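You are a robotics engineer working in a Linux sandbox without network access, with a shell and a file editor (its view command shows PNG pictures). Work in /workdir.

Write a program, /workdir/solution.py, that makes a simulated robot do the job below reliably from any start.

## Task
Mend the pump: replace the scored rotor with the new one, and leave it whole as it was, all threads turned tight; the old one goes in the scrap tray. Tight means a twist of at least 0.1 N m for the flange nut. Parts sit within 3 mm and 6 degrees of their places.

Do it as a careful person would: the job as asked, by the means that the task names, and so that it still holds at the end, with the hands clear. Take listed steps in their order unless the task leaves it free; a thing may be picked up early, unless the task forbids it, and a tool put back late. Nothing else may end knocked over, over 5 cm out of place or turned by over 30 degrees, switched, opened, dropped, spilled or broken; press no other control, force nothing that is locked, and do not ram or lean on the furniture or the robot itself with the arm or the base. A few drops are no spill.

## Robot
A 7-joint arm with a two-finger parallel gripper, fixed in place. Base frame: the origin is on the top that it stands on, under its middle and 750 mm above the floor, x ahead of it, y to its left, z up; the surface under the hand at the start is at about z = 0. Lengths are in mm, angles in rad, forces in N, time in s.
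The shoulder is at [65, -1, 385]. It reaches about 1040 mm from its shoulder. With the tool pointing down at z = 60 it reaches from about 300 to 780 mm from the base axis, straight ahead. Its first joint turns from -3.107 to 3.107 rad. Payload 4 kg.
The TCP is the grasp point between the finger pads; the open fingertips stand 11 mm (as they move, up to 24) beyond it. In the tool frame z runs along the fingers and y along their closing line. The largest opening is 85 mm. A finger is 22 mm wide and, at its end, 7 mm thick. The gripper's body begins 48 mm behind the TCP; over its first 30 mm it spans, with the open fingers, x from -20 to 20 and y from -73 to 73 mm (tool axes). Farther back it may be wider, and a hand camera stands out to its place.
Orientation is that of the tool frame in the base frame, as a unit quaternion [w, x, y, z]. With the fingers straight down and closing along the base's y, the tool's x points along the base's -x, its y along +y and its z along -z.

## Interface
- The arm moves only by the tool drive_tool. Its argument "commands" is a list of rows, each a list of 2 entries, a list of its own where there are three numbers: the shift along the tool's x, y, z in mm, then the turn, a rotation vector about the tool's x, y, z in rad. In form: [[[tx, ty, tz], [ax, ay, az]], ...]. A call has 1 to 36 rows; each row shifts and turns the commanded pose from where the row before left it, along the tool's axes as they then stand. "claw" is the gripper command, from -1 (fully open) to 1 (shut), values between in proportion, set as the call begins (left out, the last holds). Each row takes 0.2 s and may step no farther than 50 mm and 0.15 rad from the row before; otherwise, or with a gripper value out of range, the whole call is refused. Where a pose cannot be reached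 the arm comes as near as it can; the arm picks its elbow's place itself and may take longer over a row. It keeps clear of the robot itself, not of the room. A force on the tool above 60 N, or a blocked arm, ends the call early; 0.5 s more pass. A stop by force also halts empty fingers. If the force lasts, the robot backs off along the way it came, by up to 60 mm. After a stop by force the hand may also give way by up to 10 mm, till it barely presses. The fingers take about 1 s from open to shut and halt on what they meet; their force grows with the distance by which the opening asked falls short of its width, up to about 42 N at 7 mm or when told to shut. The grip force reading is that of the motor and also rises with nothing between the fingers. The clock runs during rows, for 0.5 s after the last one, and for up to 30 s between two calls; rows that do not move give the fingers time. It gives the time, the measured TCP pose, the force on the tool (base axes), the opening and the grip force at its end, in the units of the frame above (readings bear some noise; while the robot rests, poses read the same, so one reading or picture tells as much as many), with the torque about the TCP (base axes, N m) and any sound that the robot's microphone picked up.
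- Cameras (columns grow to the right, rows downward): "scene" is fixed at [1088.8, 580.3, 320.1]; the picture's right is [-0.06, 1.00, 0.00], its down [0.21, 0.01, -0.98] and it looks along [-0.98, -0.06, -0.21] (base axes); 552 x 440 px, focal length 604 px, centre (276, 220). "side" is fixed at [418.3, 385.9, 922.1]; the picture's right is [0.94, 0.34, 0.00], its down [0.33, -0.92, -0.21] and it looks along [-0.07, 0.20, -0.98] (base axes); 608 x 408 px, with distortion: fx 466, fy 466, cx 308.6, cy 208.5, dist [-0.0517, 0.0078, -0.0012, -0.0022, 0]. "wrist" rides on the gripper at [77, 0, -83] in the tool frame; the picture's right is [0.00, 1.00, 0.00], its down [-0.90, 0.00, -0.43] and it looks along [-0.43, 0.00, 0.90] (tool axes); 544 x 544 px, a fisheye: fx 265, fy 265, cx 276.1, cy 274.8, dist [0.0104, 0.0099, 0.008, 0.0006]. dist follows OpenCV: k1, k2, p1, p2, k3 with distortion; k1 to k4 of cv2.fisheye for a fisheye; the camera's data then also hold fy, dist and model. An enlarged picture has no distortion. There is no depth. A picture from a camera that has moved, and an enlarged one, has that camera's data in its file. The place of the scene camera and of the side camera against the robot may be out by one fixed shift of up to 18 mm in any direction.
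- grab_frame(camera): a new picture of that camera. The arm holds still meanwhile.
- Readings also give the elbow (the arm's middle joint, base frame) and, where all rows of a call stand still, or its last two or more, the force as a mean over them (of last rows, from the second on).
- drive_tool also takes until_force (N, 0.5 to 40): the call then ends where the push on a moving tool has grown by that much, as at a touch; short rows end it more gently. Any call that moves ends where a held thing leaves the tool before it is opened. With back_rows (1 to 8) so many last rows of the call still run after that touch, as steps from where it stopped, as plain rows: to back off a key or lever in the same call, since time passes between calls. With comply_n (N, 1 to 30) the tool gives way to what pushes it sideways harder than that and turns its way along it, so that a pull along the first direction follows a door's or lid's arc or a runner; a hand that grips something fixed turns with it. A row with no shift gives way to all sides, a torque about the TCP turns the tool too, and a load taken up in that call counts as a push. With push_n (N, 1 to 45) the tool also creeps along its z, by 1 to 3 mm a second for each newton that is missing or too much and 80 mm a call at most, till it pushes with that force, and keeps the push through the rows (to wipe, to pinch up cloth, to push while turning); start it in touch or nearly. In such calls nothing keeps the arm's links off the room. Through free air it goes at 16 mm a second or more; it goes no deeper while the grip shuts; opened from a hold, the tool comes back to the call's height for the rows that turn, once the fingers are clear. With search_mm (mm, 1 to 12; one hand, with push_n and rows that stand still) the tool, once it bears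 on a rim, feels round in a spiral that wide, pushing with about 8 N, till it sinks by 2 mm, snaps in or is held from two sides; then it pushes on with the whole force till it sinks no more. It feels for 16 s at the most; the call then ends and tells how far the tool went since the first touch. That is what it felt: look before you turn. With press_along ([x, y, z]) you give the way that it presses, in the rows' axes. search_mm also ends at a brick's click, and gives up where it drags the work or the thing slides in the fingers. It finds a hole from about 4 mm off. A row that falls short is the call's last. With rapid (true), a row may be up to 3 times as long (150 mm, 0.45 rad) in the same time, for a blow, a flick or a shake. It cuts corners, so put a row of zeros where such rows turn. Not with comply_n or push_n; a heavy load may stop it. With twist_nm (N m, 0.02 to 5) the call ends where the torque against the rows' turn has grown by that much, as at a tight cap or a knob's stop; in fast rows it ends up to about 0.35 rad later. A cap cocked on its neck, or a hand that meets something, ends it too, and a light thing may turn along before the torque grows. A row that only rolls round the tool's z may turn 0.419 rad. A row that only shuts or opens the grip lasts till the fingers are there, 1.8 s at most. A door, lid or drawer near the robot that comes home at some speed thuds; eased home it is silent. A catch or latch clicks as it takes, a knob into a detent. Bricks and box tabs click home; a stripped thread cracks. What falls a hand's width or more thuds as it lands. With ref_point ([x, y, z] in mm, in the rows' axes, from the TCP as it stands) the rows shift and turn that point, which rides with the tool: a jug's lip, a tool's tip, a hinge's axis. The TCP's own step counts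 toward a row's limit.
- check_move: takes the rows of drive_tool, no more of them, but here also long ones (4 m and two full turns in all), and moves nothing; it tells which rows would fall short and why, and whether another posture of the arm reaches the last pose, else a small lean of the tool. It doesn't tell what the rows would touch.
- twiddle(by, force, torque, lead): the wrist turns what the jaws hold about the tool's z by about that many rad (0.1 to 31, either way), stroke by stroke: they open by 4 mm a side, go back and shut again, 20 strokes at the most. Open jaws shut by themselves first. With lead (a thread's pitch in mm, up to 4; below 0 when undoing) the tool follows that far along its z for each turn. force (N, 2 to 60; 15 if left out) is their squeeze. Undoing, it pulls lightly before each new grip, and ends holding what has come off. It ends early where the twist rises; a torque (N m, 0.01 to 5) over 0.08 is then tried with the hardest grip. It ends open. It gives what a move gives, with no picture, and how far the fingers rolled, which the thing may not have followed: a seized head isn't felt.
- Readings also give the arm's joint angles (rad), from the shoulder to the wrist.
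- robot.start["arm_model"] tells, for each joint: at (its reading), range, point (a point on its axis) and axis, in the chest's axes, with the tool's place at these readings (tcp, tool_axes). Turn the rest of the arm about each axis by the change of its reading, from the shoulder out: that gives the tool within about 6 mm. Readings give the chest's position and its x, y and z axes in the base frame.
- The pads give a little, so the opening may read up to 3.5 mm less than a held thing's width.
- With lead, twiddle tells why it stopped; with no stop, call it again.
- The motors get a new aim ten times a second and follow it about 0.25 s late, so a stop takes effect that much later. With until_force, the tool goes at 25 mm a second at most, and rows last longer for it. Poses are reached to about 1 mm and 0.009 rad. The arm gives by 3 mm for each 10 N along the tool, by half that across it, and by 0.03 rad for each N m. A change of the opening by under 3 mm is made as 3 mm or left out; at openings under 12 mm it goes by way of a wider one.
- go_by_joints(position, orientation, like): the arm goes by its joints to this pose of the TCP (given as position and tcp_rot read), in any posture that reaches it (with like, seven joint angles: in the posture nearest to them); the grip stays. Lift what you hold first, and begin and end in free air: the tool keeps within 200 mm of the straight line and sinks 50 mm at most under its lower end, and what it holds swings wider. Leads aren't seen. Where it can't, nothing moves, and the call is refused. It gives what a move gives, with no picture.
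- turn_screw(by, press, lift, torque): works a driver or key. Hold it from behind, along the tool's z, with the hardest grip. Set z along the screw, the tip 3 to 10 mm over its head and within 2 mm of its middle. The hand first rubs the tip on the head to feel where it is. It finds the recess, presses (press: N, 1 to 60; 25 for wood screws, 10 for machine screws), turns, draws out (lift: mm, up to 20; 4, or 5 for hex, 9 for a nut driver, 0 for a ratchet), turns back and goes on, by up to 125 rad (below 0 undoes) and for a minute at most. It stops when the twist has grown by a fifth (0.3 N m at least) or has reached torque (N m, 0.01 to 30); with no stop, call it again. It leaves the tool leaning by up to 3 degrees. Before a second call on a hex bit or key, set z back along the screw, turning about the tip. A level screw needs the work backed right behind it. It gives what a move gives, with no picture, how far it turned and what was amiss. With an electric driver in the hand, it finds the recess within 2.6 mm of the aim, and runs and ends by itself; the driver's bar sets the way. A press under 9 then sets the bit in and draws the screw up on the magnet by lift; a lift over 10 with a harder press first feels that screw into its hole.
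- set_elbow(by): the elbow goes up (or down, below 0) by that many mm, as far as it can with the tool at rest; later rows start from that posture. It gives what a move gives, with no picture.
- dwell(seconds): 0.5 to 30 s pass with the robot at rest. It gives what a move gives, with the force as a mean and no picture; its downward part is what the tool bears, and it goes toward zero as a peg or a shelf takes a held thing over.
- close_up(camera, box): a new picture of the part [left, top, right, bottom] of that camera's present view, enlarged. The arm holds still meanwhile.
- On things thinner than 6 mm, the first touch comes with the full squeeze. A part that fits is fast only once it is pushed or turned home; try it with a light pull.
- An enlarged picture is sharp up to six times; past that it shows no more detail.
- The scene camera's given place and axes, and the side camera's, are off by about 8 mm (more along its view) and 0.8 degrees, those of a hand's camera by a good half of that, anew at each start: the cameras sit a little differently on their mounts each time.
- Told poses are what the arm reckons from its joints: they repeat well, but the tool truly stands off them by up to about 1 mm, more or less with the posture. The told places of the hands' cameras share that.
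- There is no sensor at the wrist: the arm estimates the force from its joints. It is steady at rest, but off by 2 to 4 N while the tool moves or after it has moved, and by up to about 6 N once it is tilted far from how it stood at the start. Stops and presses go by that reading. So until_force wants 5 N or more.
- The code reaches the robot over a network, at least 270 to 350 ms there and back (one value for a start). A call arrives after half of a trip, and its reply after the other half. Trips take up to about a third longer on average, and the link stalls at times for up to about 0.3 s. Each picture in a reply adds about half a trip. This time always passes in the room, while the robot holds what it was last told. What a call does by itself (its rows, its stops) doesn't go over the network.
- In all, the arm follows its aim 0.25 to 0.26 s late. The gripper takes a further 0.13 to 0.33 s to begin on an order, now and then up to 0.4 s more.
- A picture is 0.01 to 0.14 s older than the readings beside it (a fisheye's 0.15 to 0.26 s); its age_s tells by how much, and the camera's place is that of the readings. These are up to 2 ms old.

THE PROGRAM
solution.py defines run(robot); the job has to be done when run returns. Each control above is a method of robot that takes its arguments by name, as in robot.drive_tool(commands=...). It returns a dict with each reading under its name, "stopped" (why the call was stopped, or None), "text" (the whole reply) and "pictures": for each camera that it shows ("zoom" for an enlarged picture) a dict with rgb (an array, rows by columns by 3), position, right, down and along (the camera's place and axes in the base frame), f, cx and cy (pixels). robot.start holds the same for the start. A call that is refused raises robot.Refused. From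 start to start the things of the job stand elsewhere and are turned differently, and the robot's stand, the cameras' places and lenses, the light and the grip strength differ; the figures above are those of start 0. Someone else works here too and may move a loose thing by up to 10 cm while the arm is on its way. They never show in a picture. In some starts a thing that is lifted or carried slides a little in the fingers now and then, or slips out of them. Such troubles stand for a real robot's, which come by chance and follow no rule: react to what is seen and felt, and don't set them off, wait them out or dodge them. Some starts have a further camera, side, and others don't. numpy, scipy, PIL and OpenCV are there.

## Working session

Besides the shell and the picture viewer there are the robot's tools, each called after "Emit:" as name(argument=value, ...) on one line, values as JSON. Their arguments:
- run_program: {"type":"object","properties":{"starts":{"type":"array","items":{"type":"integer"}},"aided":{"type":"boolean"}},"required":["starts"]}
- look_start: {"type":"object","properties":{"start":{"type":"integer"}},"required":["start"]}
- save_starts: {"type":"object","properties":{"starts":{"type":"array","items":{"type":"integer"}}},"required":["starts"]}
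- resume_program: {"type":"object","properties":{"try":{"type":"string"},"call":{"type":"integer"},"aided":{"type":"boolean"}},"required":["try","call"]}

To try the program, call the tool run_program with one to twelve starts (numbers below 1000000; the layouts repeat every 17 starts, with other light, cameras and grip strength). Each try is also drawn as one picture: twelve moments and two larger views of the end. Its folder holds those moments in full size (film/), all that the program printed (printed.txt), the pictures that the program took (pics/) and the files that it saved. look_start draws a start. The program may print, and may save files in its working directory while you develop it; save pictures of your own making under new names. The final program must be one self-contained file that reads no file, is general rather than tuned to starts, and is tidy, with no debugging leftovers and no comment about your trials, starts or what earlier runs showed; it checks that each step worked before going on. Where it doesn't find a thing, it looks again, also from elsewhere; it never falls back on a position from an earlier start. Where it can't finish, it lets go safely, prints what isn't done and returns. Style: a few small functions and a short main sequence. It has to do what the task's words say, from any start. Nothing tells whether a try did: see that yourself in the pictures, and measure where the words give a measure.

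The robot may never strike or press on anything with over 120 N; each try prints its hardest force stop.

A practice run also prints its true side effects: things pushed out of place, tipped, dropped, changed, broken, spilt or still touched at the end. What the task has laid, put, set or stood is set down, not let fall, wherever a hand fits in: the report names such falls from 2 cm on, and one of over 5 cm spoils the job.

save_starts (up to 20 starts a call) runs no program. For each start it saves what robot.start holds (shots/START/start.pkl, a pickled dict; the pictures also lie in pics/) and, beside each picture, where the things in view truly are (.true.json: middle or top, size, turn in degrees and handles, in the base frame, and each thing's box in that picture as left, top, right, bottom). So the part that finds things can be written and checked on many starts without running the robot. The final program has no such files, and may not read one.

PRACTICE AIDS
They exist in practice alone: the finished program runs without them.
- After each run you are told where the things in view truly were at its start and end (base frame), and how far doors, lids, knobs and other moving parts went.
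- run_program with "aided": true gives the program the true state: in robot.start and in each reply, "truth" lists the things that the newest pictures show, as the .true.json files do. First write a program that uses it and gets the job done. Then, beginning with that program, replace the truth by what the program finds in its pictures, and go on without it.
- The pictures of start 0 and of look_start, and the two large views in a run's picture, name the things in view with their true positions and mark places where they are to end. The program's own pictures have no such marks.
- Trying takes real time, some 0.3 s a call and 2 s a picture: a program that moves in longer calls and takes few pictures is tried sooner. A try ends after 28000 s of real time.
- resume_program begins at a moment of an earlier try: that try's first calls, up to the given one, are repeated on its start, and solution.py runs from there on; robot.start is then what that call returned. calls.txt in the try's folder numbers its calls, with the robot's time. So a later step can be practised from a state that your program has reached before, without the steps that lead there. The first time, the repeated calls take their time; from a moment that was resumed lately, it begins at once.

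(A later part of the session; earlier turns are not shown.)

View /workdir/dev/m_scene1.png

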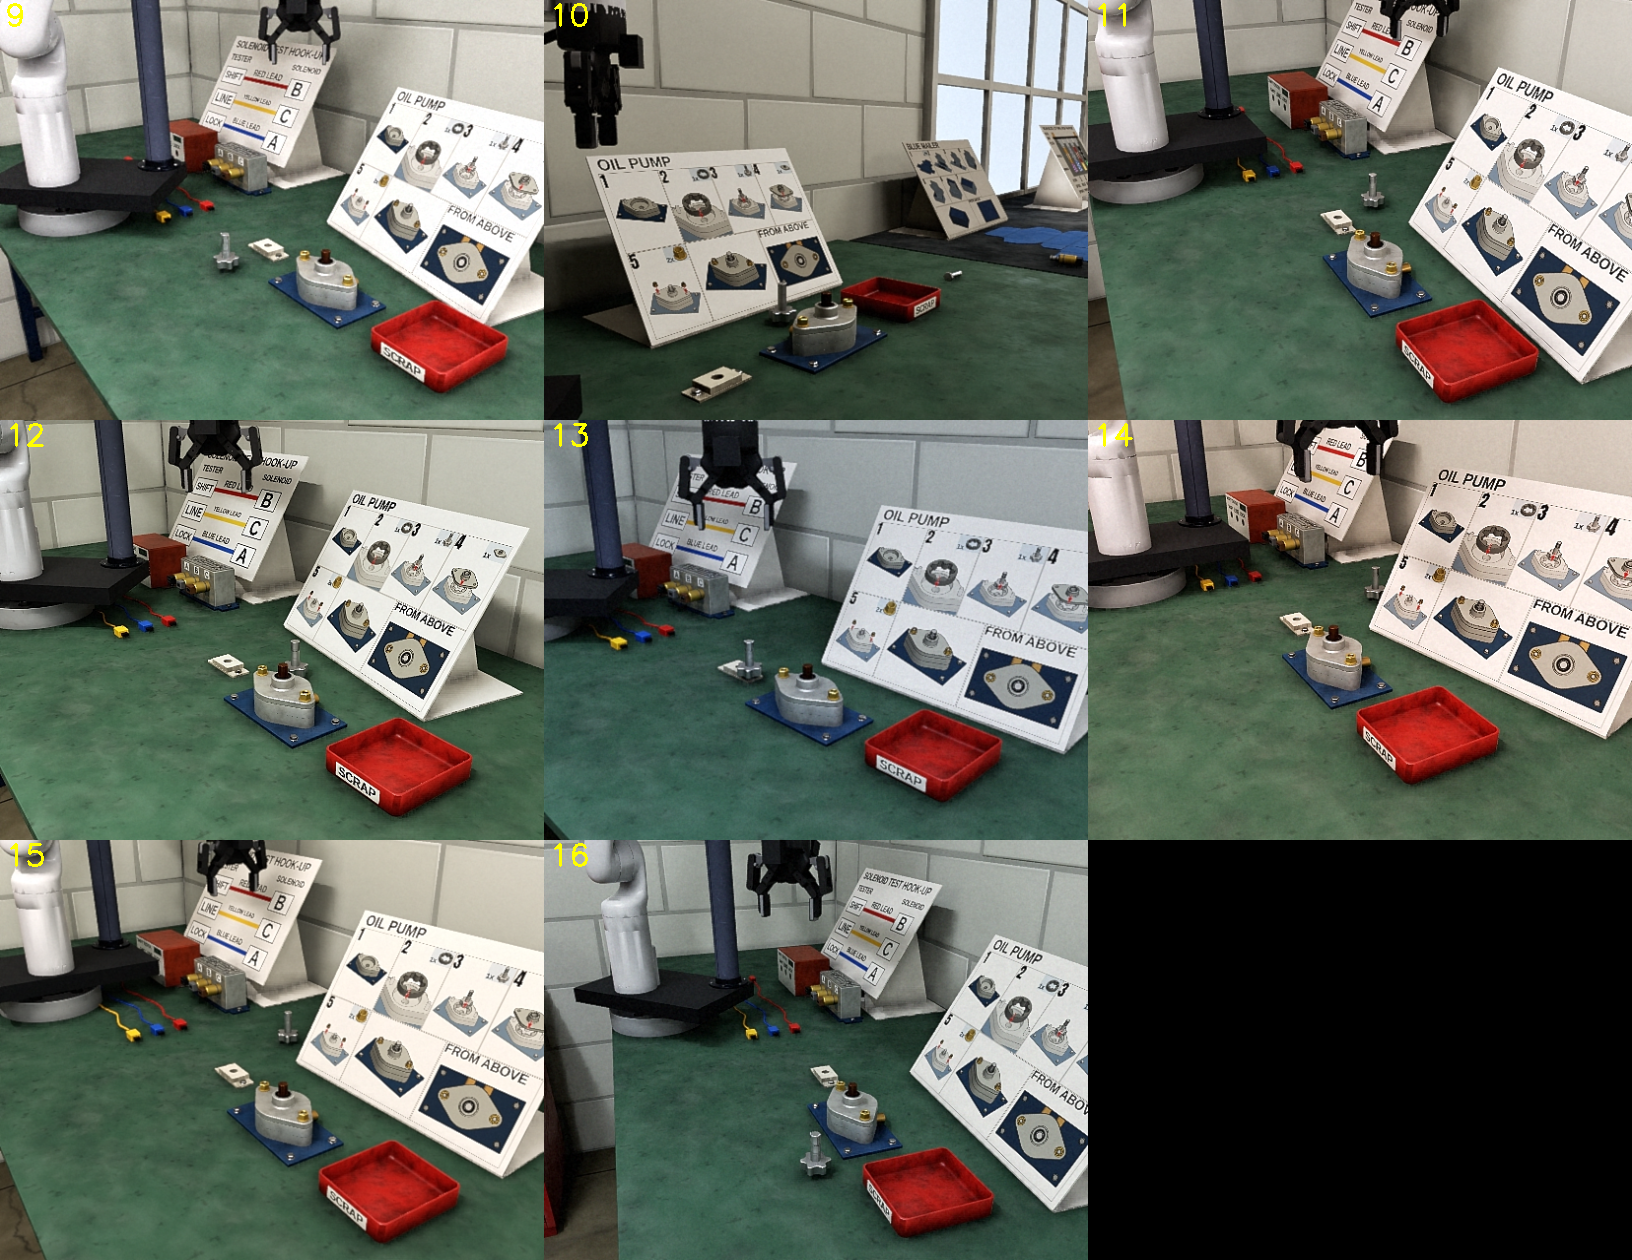

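View /workdir/dev/m_side1.png

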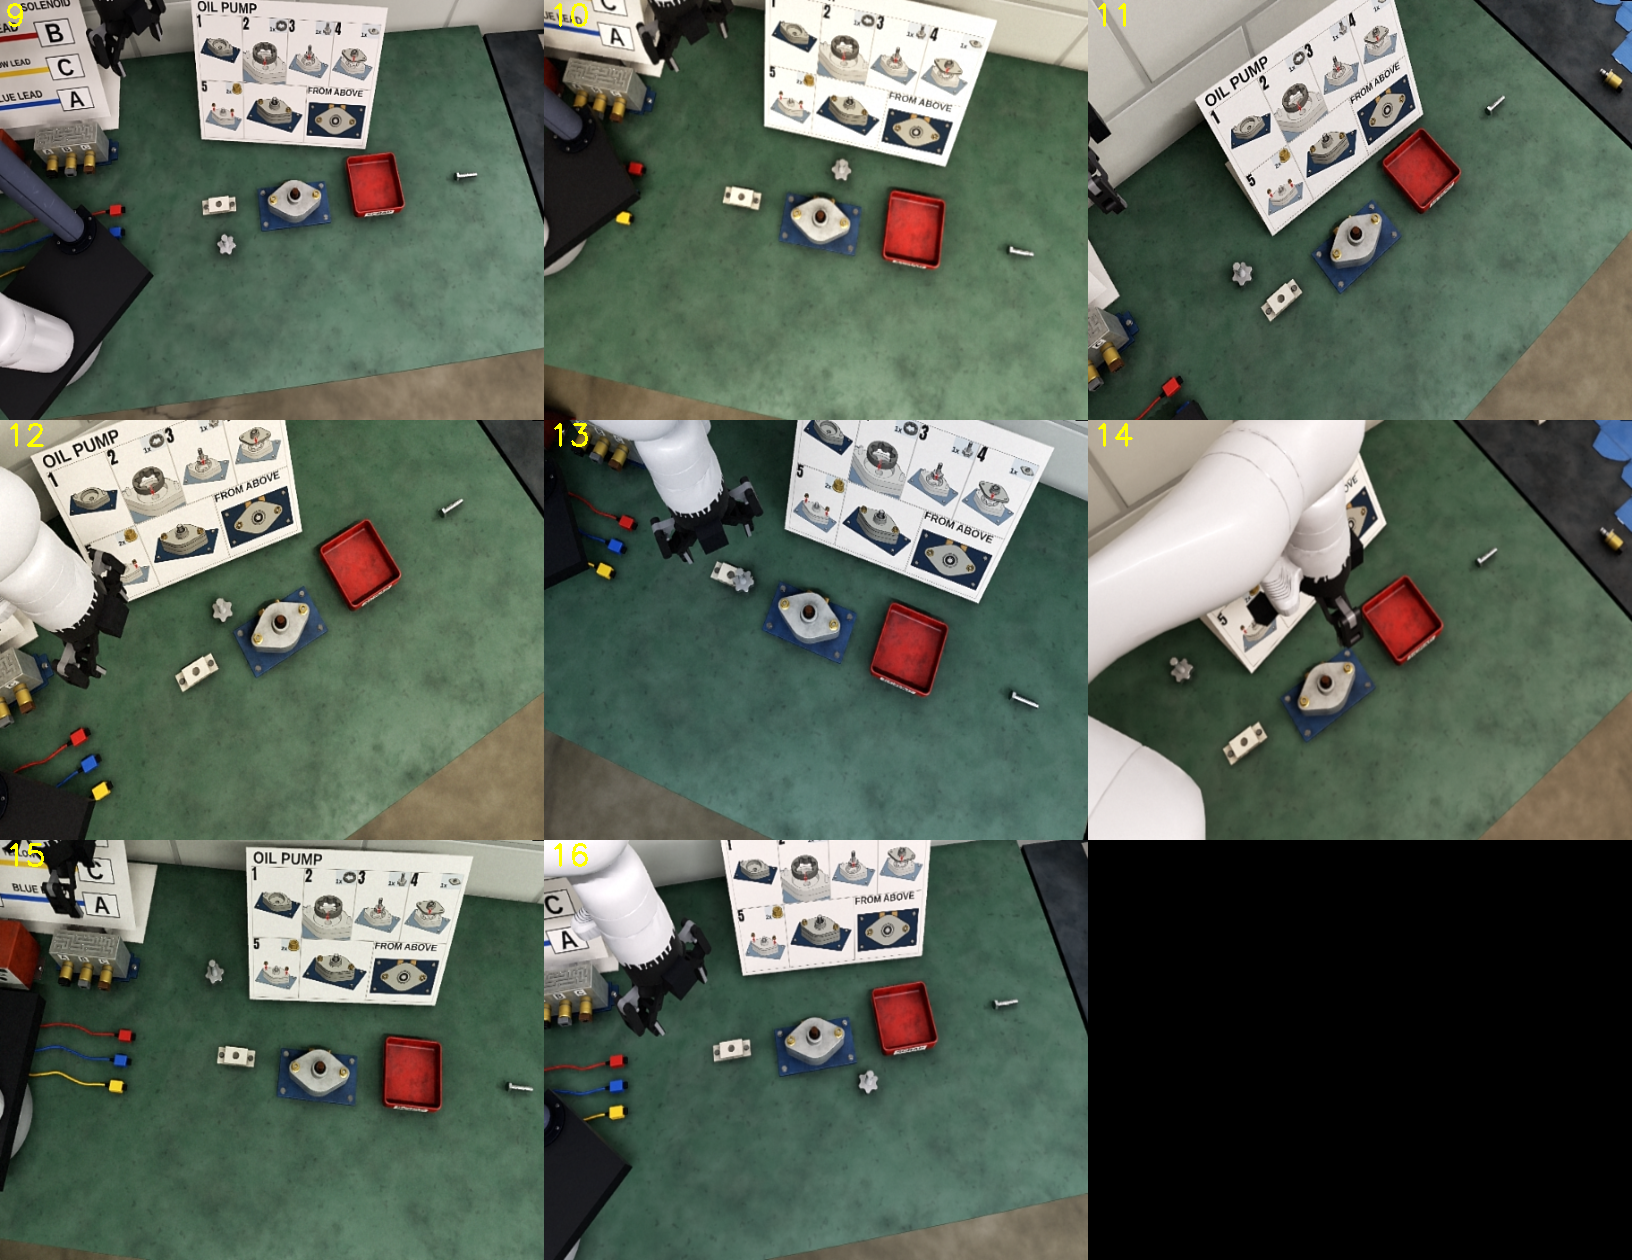

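```bash
cd /workdir; python3 -c "
import pickle
for i in range(17):
    s=pickle.load(open(f'shots/{i}/start.pkl','rb'))
    w=s['pictures']['wrist']
    print(i,s['chest position'],s['arm_model']['point'][:2],s['joint angles'],s['width'],w['f'],w['cx'],w['cy'],w['dist'],w['rgb'].shape, w['position']-s['position'], w['along'])
"
cat > solution.py <<'E'
import numpy as np
def run(robot):
    print(robot.start['text'])
    robot.close_up(camera='side', box=[85,0,360,175])
    robot.close_up(camera='scene', box=[295,120,552,340])
    robot.close_up(camera='scene', box=[225,262,345,358])
    robot.close_up(camera='scene', box=[180,235,272,308])
    r=robot.close_up(camera='wrist', box=[220,215,310,305])
    print(r['text'])
    print({k:(v if k!='rgb' else v.shape) for k,v in r['pictures']['zoom'].items()})
    robot.close_up(camera='scene', box=[345,130,450,215])
    robot.close_up(camera='scene', box=[420,140,525,225])
E
```

```text
0 [-0.1, 0.0, 384.6] [[60.0, 0.0, -128.3], [65.3, -0.7, 0.0]] [1.447, 0.417, -0.101, 1.597, 0.045, 1.127, 1.581] 85.2 265.0 276.1 274.8 [0.0104 0.0099 0.008  0.0006] (544, 544, 3) [-76.6  -1.   82.2] [ 0.4304  0.0021 -0.9026]
1 [0.1, -0.1, 384.8] [[60.0, 0.0, -128.3], [62.8, -4.6, 0.0]] [0.55, 0.323, -0.215, 1.717, 0.075, 1.108, 2.354] 85.1 265.0 276.1 274.8 [0.0104 0.0099 0.008  0.0006] (544, 544, 3) [-77.5  -0.1  82.1] [ 4.307e-01 -6.000e-04 -9.024e-01]
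2 [-0.0, -0.1, 384.7] [[60.0, 0.0, -128.3], [64.2, -3.3, 0.0]] [0.901, 0.377, -0.101, 1.567, 0.04, 1.201, 2.131] 85.3 265.0 276.1 274.8 [0.0104 0.0099 0.008  0.0006] (544, 544, 3) [-76.3  -0.3  82.2] [ 0.4294 -0.0014 -0.9031]
3 [-0.1, 0.1, 384.9] [[60.0, 0.0, -128.3], [65.4, 0.2, 0.0]] [1.6, 0.367, -0.091, 1.541, 0.035, 1.234, 1.445] 85.1 265.0 276.1 274.8 [0.0104 0.0099 0.008  0.0006] (544, 544, 3) [-76.5   0.1  82.4] [ 0.4312  0.0025 -0.9023]
4 [-0.0, 0.1, 384.8] [[60.0, 0.0, -128.3], [63.8, -3.8, 0.0]] [0.778, 0.574, -0.188, 1.477, 0.113, 1.103, 2.152] 85.1 265.0 276.1 274.8 [0.0104 0.0099 0.008  0.0006] (544, 544, 3) [-76.8  -0.5  82.6] [ 0.4293  0.0011 -0.9032]
5 [-0.0, -0.1, 384.7] [[60.0, 0.0, -128.3], [65.4, -0.4, 0.0]] [1.497, 0.513, -0.154, 1.691, 0.093, 0.942, 1.457] 85.2 265.0 276.1 274.8 [0.0104 0.0099 0.008  0.0006] (544, 544, 3) [-76.9   0.4  82.2] [ 0.4303  0.0032 -0.9027]
6 [-0.1, -0.1, 384.9] [[60.0, 0.0, -128.3], [65.4, 0.3, 0.0]] [1.632, 0.651, 0.089, 1.396, -0.061, 1.096, 1.607] 85.3 265.0 276.1 274.8 [0.0104 0.0099 0.008  0.0006] (544, 544, 3) [-77.9  -0.9  81.9] [ 0.4294  0.0016 -0.9031]
7 [0.1, -0.1, 384.8] [[60.0, 0.0, -128.3], [60.0, -5.4, 0.0]] [0.005, 0.454, -0.641, 1.724, 0.304, 1.065, 2.396] 85.0 265.0 276.1 274.8 [0.0104 0.0099 0.008  0.0006] (544, 544, 3) [-77.3  -0.9  82.2] [ 0.4303  0.     -0.9028]
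8 [-0.1, 0.0, 384.8] [[60.0, 0.0, -128.3], [60.2, -5.4, 0.0]] [0.033, 0.372, -0.613, 1.777, 0.239, 1.068, 2.41] 85.1 265.0 276.1 274.8 [0.0104 0.0099 0.008  0.0006] (544, 544, 3) [-77.1  -0.6  82.5] [ 0.4305  0.0017 -0.9026]
9 [-0.1, -0.0, 384.8] [[60.0, 0.0, -128.3], [65.3, 0.6, 0.0]] [1.677, 0.468, -0.229, 1.532, 0.112, 1.154, 1.216] 85.1 265.0 276.1 274.8 [0.0104 0.0099 0.008  0.0006] (544, 544, 3) [-76.5   0.1  82.1] [ 0.4292  0.0012 -0.9032]
10 [0.0, 0.0, 384.7] [[60.0, 0.0, -128.3], [65.3, -0.7, 0.0]] [1.438, 0.443, -0.108, 1.662, 0.054, 1.04, 1.58] 85.1 265.0 276.1 274.8 [0.0104 0.0099 0.008  0.0006] (544, 544, 3) [-77.4  -0.8  82.1] [ 0.4304  0.001  -0.9027]
11 [-0.1, 0.2, 384.8] [[60.0, 0.0, -128.3], [64.9, -2.1, 0.0]] [1.162, 0.574, -0.171, 1.454, 0.103, 1.121, 1.789] 85.1 265.0 276.1 274.8 [0.0104 0.0099 0.008  0.0006] (544, 544, 3) [-76.8  -0.8  82.1] [ 4.293e-01  3.000e-04 -9.031e-01]
12 [0.0, -0.1, 384.9] [[60.0, 0.0, -128.3], [65.1, -1.6, 0.0]] [1.276, 0.429, -0.122, 1.677, 0.059, 1.037, 1.726] 85.2 265.0 276.1 274.8 [0.0104 0.0099 0.008  0.0006] (544, 544, 3) [-76.4   0.5  82.3] [ 4.291e-01  4.000e-04 -9.033e-01]
13 [-0.0, 0.1, 384.6] [[60.0, 0.0, -128.3], [64.6, -2.7, 0.0]] [1.04, 0.616, -0.157, 1.463, 0.103, 1.07, 1.923] 85.3 265.0 276.1 274.8 [0.0104 0.0099 0.008  0.0006] (544, 544, 3) [-77.    0.6  82.1] [ 4.305e-01  4.000e-04 -9.026e-01]
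14 [-0.0, 0.1, 384.8] [[60.0, 0.0, -128.3], [60.3, -5.4, 0.0]] [0.047, 0.648, -0.616, 1.398, 0.382, 1.215, 2.44] 85.2 265.0 276.1 274.8 [0.0104 0.0099 0.008  0.0006] (544, 544, 3) [-77.5   0.5  82.2] [ 4.310e-01 -8.000e-04 -9.023e-01]
15 [-0.1, 0.0, 384.8] [[60.0, 0.0, -128.3], [64.4, -3.1, 0.0]] [0.946, 0.356, -0.131, 1.906, 0.061, 0.883, 2.033] 85.2 265.0 276.1 274.8 [0.0104 0.0099 0.008  0.0006] (544, 544, 3) [-76.1   0.6  82.3] [ 0.4312 -0.002  -0.9023]
16 [-0.2, 0.1, 384.7] [[60.0, 0.0, -128.3], [65.2, -1.4, 0.0]] [1.309, 0.412, -0.127, 1.635, 0.058, 1.098, 1.688] 85.1 265.0 276.1 274.8 [0.0104 0.0099 0.008  0.0006] (544, 544, 3) [-76.9   1.   82.5] [ 0.4311 -0.0016 -0.9023]
```

Emit:
run_program(starts=[0], aided=true)

```text
start 0: the program ran to its end; ended at 4 s after 7 calls; force stops 0; side effects: none; picture: runs/002_start0/film.png
truly, at the start (base frame, mm): new rotor middle [153.0, 451.0, 33.0], turned 165.0 degrees; pump cover middle [325.0, 537.0, 49.0], turned 45.0 degrees; flange nut middle [290.0, 502.0, 51.0], turned 45.0 degrees; flange nut middle [361.0, 573.0, 51.0], turned 45.0 degrees; scored rotor middle [325.0, 537.0, 46.0], turned 45.0 degrees; pump scrap top [452.0, 693.0, 4.0], turned 45.0 degrees; red flat connector middle [-3.0, 258.0, 8.0], turned -45.0 degrees; blue flat connector middle [32.0, 223.0, 8.0], turned -45.0 degrees; leaflet middle [138.0, 764.0, 133.0], turned 44.0 degrees; yellow flat connector middle [67.0, 188.0, 8.0], turned -45.0 degrees
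truly, at the end (base frame, mm): new rotor middle [153.0, 451.0, 33.0], turned 165.0 degrees; pump cover middle [325.0, 537.0, 49.0], turned 45.0 degrees; flange nut middle [290.0, 502.0, 51.0], turned 45.0 degrees; flange nut middle [361.0, 573.0, 51.0], turned 45.0 degrees; scored rotor middle [325.0, 537.0, 46.0], turned 45.0 degrees; pump scrap top [452.0, 693.0, 4.0], turned 45.0 degrees; red flat connector middle [-3.0, 258.0, 8.0], turned -45.0 degrees; blue flat connector middle [32.0, 223.0, 8.0], turned -45.0 degrees; leaflet middle [138.0, 764.0, 133.0], turned 44.0 degrees; yellow flat connector middle [67.0, 188.0, 8.0], turned -45.0 degrees
clock: 0.0
position: [82.7, 452.8, 326.4]
tcp_rot: [0.0, 0.0, 1.0, 0.001]
force: [0.0, 0.0, 0.0]
moment: [0.0, 0.0, 0.0]
width: 85.2
grip_force: 0.0
joint angles: [1.447, 0.417, -0.101, 1.597, 0.045, 1.127, 1.581]
elbow: [86.0, 168.0, 769.9]
chest position: [-0.1, 0.0, 384.6]
chest axes: [[1.0, 0.0002, 0.0], [-0.0002, 1.0, 0.0], [0.0, 0.0, 1.0]]
5.88 times; it has an f, cx and cy of its own
{'position': array([  6.2, 451.8, 408.6]), 'right': array([0.    , 1.    , 0.0022]), 'down': array([ 0.9026, -0.001 ,  0.4305]), 'along': array([ 0.4305,  0.002 , -0.9026]), 'f': 1558.9, 'cx': 340.1, 'cy': 362.4, 'age_s': 0.214, 'rgb': (544, 544, 3)}
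```

```bash
cd /workdir; ls -R runs/002_start0; cat runs/002_start0/calls.txt
```

```text
runs/002_start0:
calls.txt
film
film.png
pics
printed.txt
solution.py

runs/002_start0/film:
00_0s.png
01_0s.png
02_0s.png
03_0s.png
04_0s.png
05_0s.png
06_4s.png
07_4s.png
08_4s.png
09_4s.png
10_4s.png
11_4s.png

runs/002_start0/pics:
000_scene.json
000_scene.png
000_side.json
000_side.png
000_wrist.json
000_wrist.png
001_zoom.json
001_zoom.png
002_zoom.json
002_zoom.png
003_zoom.json
003_zoom.png
004_zoom.json
004_zoom.png
005_zoom.json
005_zoom.png
006_zoom.json
006_zoom.png
007_zoom.json
007_zoom.png
1 0.2 s close_up
2 0.8 s close_up
3 1.4 s close_up
4 2.0 s close_up
5 2.5 s close_up
6 3.1 s close_up
7 3.7 s close_up
```

```bash
cd /workdir; cat > dev/mont.py <<'E'
import sys, cv2, numpy as np
def mont(files, out, cols=3, size=None):
    ims=[cv2.imread(f) if isinstance(f,str) else f for f in files]
    if size: ims=[cv2.resize(i,(size,int(i.shape[0]*size/i.shape[1])),interpolation=cv2.INTER_AREA) for i in ims]
    H=max(i.shape[0] for i in ims); W=max(i.shape[1] for i in ims)
    rows=(len(ims)+cols-1)//cols
    M=np.zeros((rows*H,cols*W,3),np.uint8)
    for k,i in enumerate(ims):
        M[k//cols*H:k//cols*H+i.shape[0],k%cols*W:k%cols*W+i.shape[1]]=i
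        if isinstance(files[k],str): cv2.putText(M,files[k].split('/')[-1][:-4],(k%cols*W+3,k//cols*H+14),0,0.5,(0,255,255),1)
    cv2.imwrite(out,M)
if __name__=='__main__':
    mont(sys.argv[4:],sys.argv[1],int(sys.argv[2]),int(sys.argv[3]))
E
python3 dev/mont.py dev/a.png 3 0 runs/002_start0/pics/00[2-7]_zoom.png
```

```text
(no output)
```

View /workdir/dev/a.png

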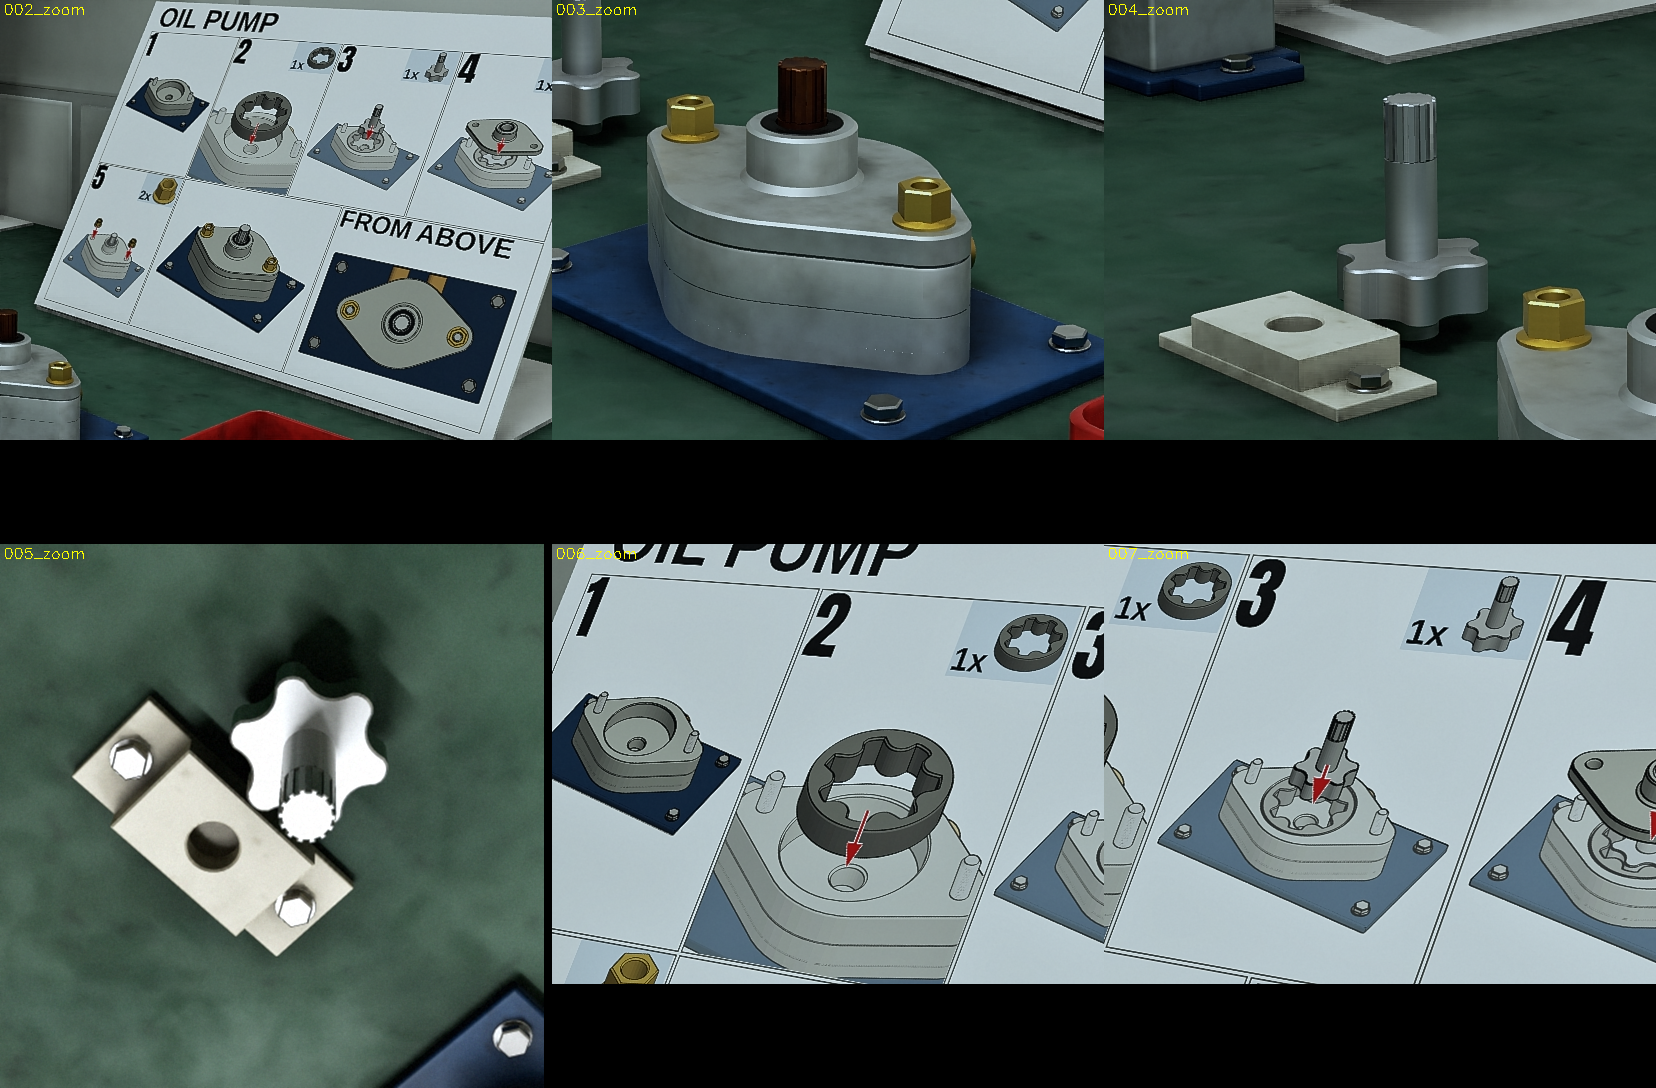

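```bash
cd /workdir; cat > dev/lib0.py <<'E'
import numpy as np, cv2
from scipy.spatial.transform import Rotation as Rot
def quat_R(q): return Rot.from_quat([q[1],q[2],q[3],q[0]]).as_matrix()
def down(yaw,tilt=0.0):
    """tool x (camera side) points to heading yaw"""
    c,s=np.cos(yaw),np.sin(yaw)
    R=np.array([[c,s,0],[s,-c,0],[0,0,-1.0]])
    return R@Rot.from_rotvec([0,-tilt,0]).as_matrix()
class Arm:
    def __init__(s,robot):
        s.r=robot; s.note(robot.start)
    def note(s,rep):
        if 'position' in rep:
            s.rep=rep; s.p=np.array(rep['position'],float); s.R=quat_R(rep['tcp_rot'])
        return rep
    def rows(s,p,R,step=45,astep=0.14):
        rv=Rot.from_matrix(s.R.T@R).as_rotvec()
        n=int(max(1,np.ceil(np.linalg.norm(p-s.p)/step),np.ceil(np.linalg.norm(rv)/astep)))
        out=[];Rc=s.R
        for i in range(n):
            out.append([(Rc.T@((p-s.p)/n)).tolist(),(rv/n).tolist()])
            Rc=Rc@Rot.from_rotvec(rv/n).as_matrix()
        return out
    def go(s,p,R=None,step=45,**kw):
        p=np.array(p,float); R=s.R if R is None else R
        rep=s.note(s.r.drive_tool(commands=s.rows(p,R,step),**kw))
        print('go',np.round(p,1),'err',np.round(s.p-p,2),np.round(Rot.from_matrix(s.R@R.T).as_rotvec(),4),'F',rep['force'],'M',rep['moment'],'w',rep['width'],rep['grip_force'],'q',rep['joint angles'],rep['stopped'],list(rep['pictures']))
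        return rep
    def claw(s,w,n=1):
        rep=s.note(s.r.drive_tool(commands=[[[0,0,0],[0,0,0]]]*n,claw=1-2*w/85))
        print('claw',w,rep['width'],rep['grip_force'],rep['position'],rep['force'])
        return rep
    def zoom(s,P,half):
        Pc=s.R.T@(np.array(P)-s.p)-np.array([77,0,-83.])
        x,y,z=Pc[1],Pc@[-0.9026,0,-0.4304],Pc@[-0.4304,0,0.9026]
        r=np.hypot(x,y);th=np.arctan2(r,z);k=265*th*(1+0.0104*th*th)/r
        u,v=276.1+k*x,274.8+k*y
        return s.r.close_up(camera='wrist',box=[int(u-half),int(v-half),int(u+half),int(v+half)])
def truth(rep,name):
    return [t for t in rep['truth'] if t['name']==name]
E
cat dev/lib0.py - > solution.py <<'E'
def run(robot):
    a=Arm(robot)
    print(robot.start['truth'])
    c=np.array([325.3,537.4,0]); y0=np.radians(45-90)
    a.go(a.p+[0,0,20])
    rep=a.go([c[0],c[1],300],down(y0-np.pi/2-0.3))
    print(rep['text'])
    rep=a.go([c[0],c[1],150],down(y0))
    rep=a.go([c[0],c[1],150],down(y0))
    rep=a.go([c[0],c[1],150],down(y0))
    robot.grab_frame(camera='wrist')
    a.zoom(c+[0,0,50],110)
    n=np.array([290,502,52.])
    a.zoom(n,45)
    for yy in [-np.pi/2,-np.pi]:
        a.go([c[0],c[1],150],down(y0+yy))
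        a.zoom(c+[0,0,50],110)
    a.go([n[0],n[1],120],down(y0-np.pi/2))
    for w in [60,40,30,24,20,16,13,0,24]:
        a.claw(w)
    a.zoom(n,45)
    a.go([n[0],n[1],90],down(y0-np.pi/2))
    a.zoom(n,45)
    rep=a.go([n[0],n[1],50],down(y0-np.pi/2),step=2,until_force=5)
    print(rep['text'])
    a.zoom(n,60)
    robot.close_up(camera='scene', box=[215,242,305,315])
    rep=a.go(a.p+[0,0,3])
    print(rep['text'])
E
```

```text
(no output)
```

Emit:
run_program(starts=[0], aided=true)

```text
start 0: the program ran to its end; ended at 43 s after 29 calls; force stops 0; side effects: none; picture: runs/003_start0/film.png
truly, at the start (base frame, mm): new rotor middle [153.0, 451.0, 33.0], turned 165.0 degrees; pump cover middle [325.0, 537.0, 49.0], turned 45.0 degrees; flange nut middle [290.0, 502.0, 51.0], turned 45.0 degrees; flange nut middle [361.0, 573.0, 51.0], turned 45.0 degrees; scored rotor middle [325.0, 537.0, 46.0], turned 45.0 degrees; pump scrap top [452.0, 693.0, 4.0], turned 45.0 degrees; red flat connector middle [-3.0, 258.0, 8.0], turned -45.0 degrees; blue flat connector middle [32.0, 223.0, 8.0], turned -45.0 degrees; leaflet middle [138.0, 764.0, 133.0], turned 44.0 degrees; yellow flat connector middle [67.0, 188.0, 8.0], turned -45.0 degrees
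truly, at the end (base frame, mm): new rotor middle [153.0, 451.0, 33.0], turned 165.0 degrees; pump cover middle [325.0, 537.0, 49.0], turned 45.0 degrees; flange nut middle [290.0, 502.0, 51.0], turned 45.0 degrees; flange nut middle [361.0, 573.0, 51.0], turned 45.0 degrees; scored rotor middle [325.0, 537.0, 46.0], turned 45.0 degrees; pump scrap top [452.0, 693.0, 4.0], turned 45.0 degrees; scrap tray middle [452.0, 693.0, 16.0], turned 45.0 degrees; leaflet middle [138.0, 764.0, 133.0], turned 44.0 degrees; blue flat connector middle [32.0, 223.0, 8.0], turned -45.0 degrees; red flat connector middle [-3.0, 258.0, 8.0], turned -45.0 degrees; yellow flat connector middle [67.0, 188.0, 8.0], turned -45.0 degrees
 537.4 150. ] err [-0.1  0.5  0.3] [-0.0003  0.0045 -0.0031] F [0.2, -0.3, -0.6] M [0.17, -0.09, 0.16] w 85.2 0.0 q [0.627, 1.464, -1.588, 1.194, 1.473, 1.627, 0.529] None []
go [290. 502. 120.] err [-0.2 -0.8  0.1] [-0.0018 -0.0008  0.0023] F [0.3, -0.4, 0.2] M [0.36, -0.08, 0.14] w 85.2 0.1 q [0.571, 1.538, -1.623, 1.428, 1.546, 1.63, 1.929] None []
claw 60 60.4 0.2 [290.8, 501.3, 120.7] [0.1, -0.4, 0.3]
claw 40 40.4 0.1 [290.8, 501.3, 120.6] [0.0, -0.5, 0.1]
claw 30 30.4 0.1 [290.8, 501.3, 120.6] [0.0, -0.4, 0.4]
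claw 24 24.4 0.1 [290.8, 501.3, 120.6] [0.2, -0.5, 0.4]
claw 20 20.4 0.2 [290.7, 501.3, 120.5] [-0.1, -0.5, 0.3]
claw 16 16.1 0.0 [290.7, 501.4, 120.5] [-0.1, -0.4, 0.2]
claw 13 13.2 0.0 [290.7, 501.4, 120.5] [-0.1, -0.6, 0.2]
claw 0 0.0 31.5 [290.7, 501.4, 120.4] [0.0, -0.6, 0.2]
claw 24 24.0 0.0 [290.6, 501.4, 120.4] [-0.3, -0.5, 0.0]
go [290. 502.  90.] err [0.1 0.3 0.8] [-0.0018 -0.0008  0.0005] F [-0.2, 0.3, 0.7] M [-0.07, -0.23, 0.18] w 24.0 0.2 q [0.569, 1.581, -1.595, 1.431, 1.585, 1.593, 1.927] None []
go [290. 502.  50.] err [-0.9  0.4 19.5] [0.     0.     0.0005] F [-0.4, -0.3, 1.6] M [-0.01, -0.34, 0.19] w 24.0 0.0 q [0.569, 1.606, -1.564, 1.433, 1.604, 1.559, 1.925] stopped in row 13: the force on the tool changed by as much as was asked; the commanded pose now lies on the row's line, as far along as the tool got []
clock: 40.4
position: [289.1, 502.4, 69.5]
tcp_rot: [0.0, -0.383, 0.924, 0.0]
force: [-0.4, -0.3, 1.6]
moment: [-0.01, -0.34, 0.19]
width: 24.0
grip_force: 0.0
joint angles: [0.569, 1.606, -1.564, 1.433, 1.604, 1.559, 1.925]
elbow: [421.1, 217.2, 377.1]
joints allow a turn about the tool's z of: [4.887, -1.047]
chest position: [-0.1, 0.0, 384.6]
chest axes: [[1.0, 0.0, 0.0], [0.0, 1.0, 0.0], [0.0, 0.0, 1.0]]
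stopped in row 13: the force on the tool changed by as much as was asked; the commanded pose now lies on the row's line, as far along as the tool got
go [289.1 502.4  72.5] err [1.  0.  0.3] [0. 0. 0.] F [-0.8, 0.2, 0.5] M [-0.02, -0.36, -0.04] w 24.0 0.0 q [0.569, 1.6, -1.566, 1.431, 1.599, 1.562, 1.927] None []
clock: 42.6
position: [290.1, 502.4, 72.8]
tcp_rot: [0.0, -0.383, 0.924, 0.0]
force: [-0.8, 0.2, 0.5]
moment: [-0.02, -0.36, -0.04]
width: 24.0
grip_force: 0.0
joint angles: [0.569, 1.6, -1.566, 1.431, 1.599, 1.562, 1.927]
elbow: [420.9, 216.9, 379.0]
joints allow a turn about the tool's z of: [4.887, -1.047]
chest position: [-0.1, 0.0, 384.6]
chest axes: [[1.0, 0.0, 0.0], [0.0, 1.0, 0.0], [0.0, 0.0, 1.0]]
```

```bash
cd /workdir; cut -c1-330 runs/003_start0/printed.txt | head -24; cat runs/003_start0/calls.txt | tr '\n' ';'; ls runs/003_start0/pics | grep png; python3 dev/mont.py dev/a.png 3 0 runs/003_start0/pics/00[1-9]_*.png
```

```text
[{'name': 'new rotor', 'centre': [153.0, 451.0, 33.0], 'size': [39.0, 43.0, 66.0], 'yaw': 165.0, 'tilt': 0, 'foot_top_z': [0.0, 66.0]}, {'name': 'pump cover', 'centre': [325.0, 537.0, 49.0], 'size': [126.0, 80.0, 25.0], 'yaw': 45.0, 'tilt': 0, 'foot_top_z': [36.0, 61.0]}, {'name': 'flange nut', 'centre': [290.0, 502.0, 51.0], 's
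go [ 82.7 452.8 346.4] err [ 0.  -0.4  0.5] [0.002 0.    0.   ] F [0.6, -0.5, 0.4] M [0.24, 0.03, -0.12] w 85.2 0.1 q [1.442, 0.396, -0.108, 1.56, 0.044, 1.185, 1.583] None []
go [325.3 537.4 300. ] err [ 0.3  0.5 -1. ] [-0.0068  0.0024  0.0016] F [0.3, -0.3, 0.9] M [0.14, -0.15, -0.1] w 85.2 0.1 q [1.038, 0.792, -0.162, 1.025, 0.119, 1.342, 2.449] None []
clock: 3.1
position: [325.6, 537.9, 299.0]
tcp_rot: [-0.002, -0.241, 0.97, -0.003]
force: [0.3, -0.3, 0.9]
moment: [0.14, -0.15, -0.1]
width: 85.2
grip_force: 0.1
joint angles: [1.038, 0.792, -0.162, 1.025, 0.119, 1.342, 2.449]
elbow: [216.0, 255.2, 681.0]
joints allow a turn about the tool's z of: [6.109, -0.698]
chest position: [-0.1, 0.0, 384.6]
chest axes: [[1.0, 0.0, 0.0], [0.0, 1.0, 0.0], [0.0, 0.0, 1.0]]
go [325.3 537.4 150. ] err [ 0.7 -0.1 49.7] [ 0.0027  0.0011 -0.6197] F [0.5, -0.3, -0.5] M [0.28, -0.22, 0.14] w 85.2 0.1 q [0.637, 1.431, -1.698, 1.162, 1.492, 1.74, 3.063] None []
go [325.3 537.4 150. ] err [ 0.3 -0.6 48.9] [ 0.0027  0.0011 -0.6112] F [-0.6, -0.8, -0.5] M [0.31, -0.25, 0.13] w 85.2 0.0 q [0.653, 1.501, -1.829, 1.166, 1.609, 1.834, 3.065] None []
go [325.3 537.4 150. ] err [ 0.5 -0.6 49.1] [ 0.0027  0.0011 -0.6112] F [-0.4, -0.9, -0.5] M [0.33, -0.21, 0.15] w 85.2 0.0 q [0.653, 1.501, -1.829, 1.166, 1.609, 1.834, 3.065] None []
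go [325.3 537.4 150. ] err [ 0.   0.5 -0.3] [ 0.0004 -0.0063 -0.0014] F [0.3, -0.4, 0.1] M [0.25, -0.23, 0.17] w 85.2 0.1 q [0.628, 1.494, -1.641, 1.204, 1.531, 1.665, 2.087] None []
go [325.3 537.4 150. ] err [-0.1  0.5  0.3] [-0.0003  0.0045 -0.0031] F [0.2, -0.3, -0.6] M [0.17, -0.09, 0.16] w 85.2 0.0 q [0.627, 1.464, -1.588, 1.194, 1.473, 1.627, 0.529] None []
go [290. 502. 120.] err [-0.2 -0.8  0.1] [-0.0018 -0.0008  0.0023] F [0.3, -0.4, 0.2] M [0.36, -0.08, 0.14] w 85.2 0.1 q [0.571, 1.538, -1.623, 1.428, 1.546, 1.63, 1.929] None []
claw 60 60.4 0.2 [290.8, 501.3, 120.7] [0.1, -0.4, 0.3]
claw 40 40.4 0.1 [290.8, 501.3, 120.6] [0.0, -0.5, 0.1]
claw 30 30.4 0.1 [290.8, 501.3, 120.6] [0.0, -0.4, 0.4]
1 0.9 s drive_tool;2 3.1 s drive_tool;3 6.6 s drive_tool;4 7.8 s drive_tool;5 8.9 s drive_tool;6 9.2 s grab_frame;7 9.8 s close_up;8 10.4 s close_up;9 12.9 s drive_tool;10 13.3 s close_up;11 16.8 s drive_tool;12 17.1 s close_up;13 20.9 s drive_tool;14 22.6 s drive_tool;15 24.1 s drive_tool;16 25.6 s drive_tool;17 27.2 s drive_tool;18 28.5 s drive_tool;19 29.8 s drive_tool;20 31.4 s drive_tool;21 32.9 s drive_tool;22 34.6 s drive_tool;23 34.9 s close_up;24 36.2 s drive_tool;25 36.6 s close_up;26 40.4 s drive_tool;27 40.8 s close_up;28 41.3 s close_up;29 42.6 s drive_tool;000_scene.png
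000_side.png
000_wrist.png
007_wrist.png
008_zoom.png
009_zoom.png
012_zoom.png
014_zoom.png
028_zoom.png
030_zoom.png
033_zoom.png
034_zoom.png
```

View /workdir/dev/a.png

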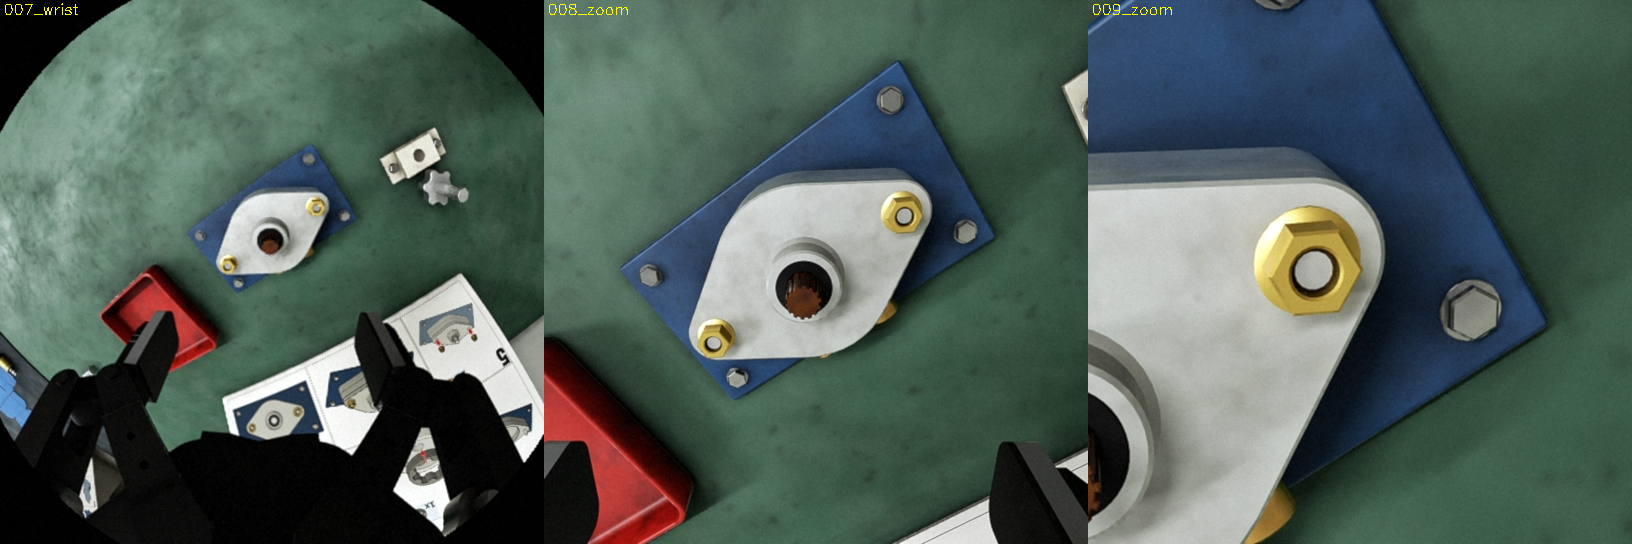

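View /workdir/runs/003_start0/film.png

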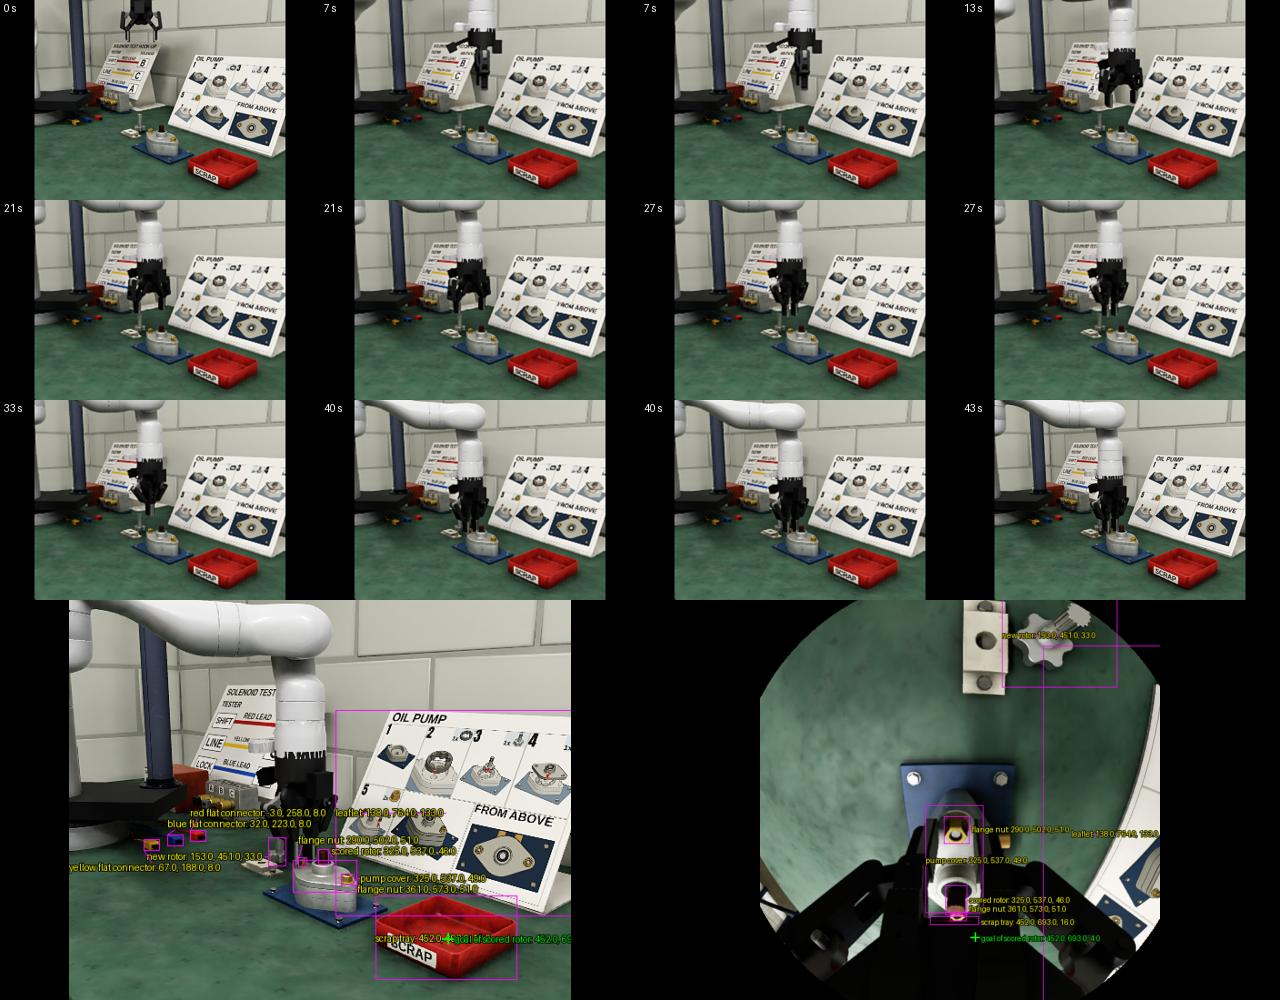

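```bash
cd /workdir; python3 dev/mont.py dev/a.png 3 0 runs/003_start0/pics/0[1-9]?_*.png
```

```text
(no output)
```

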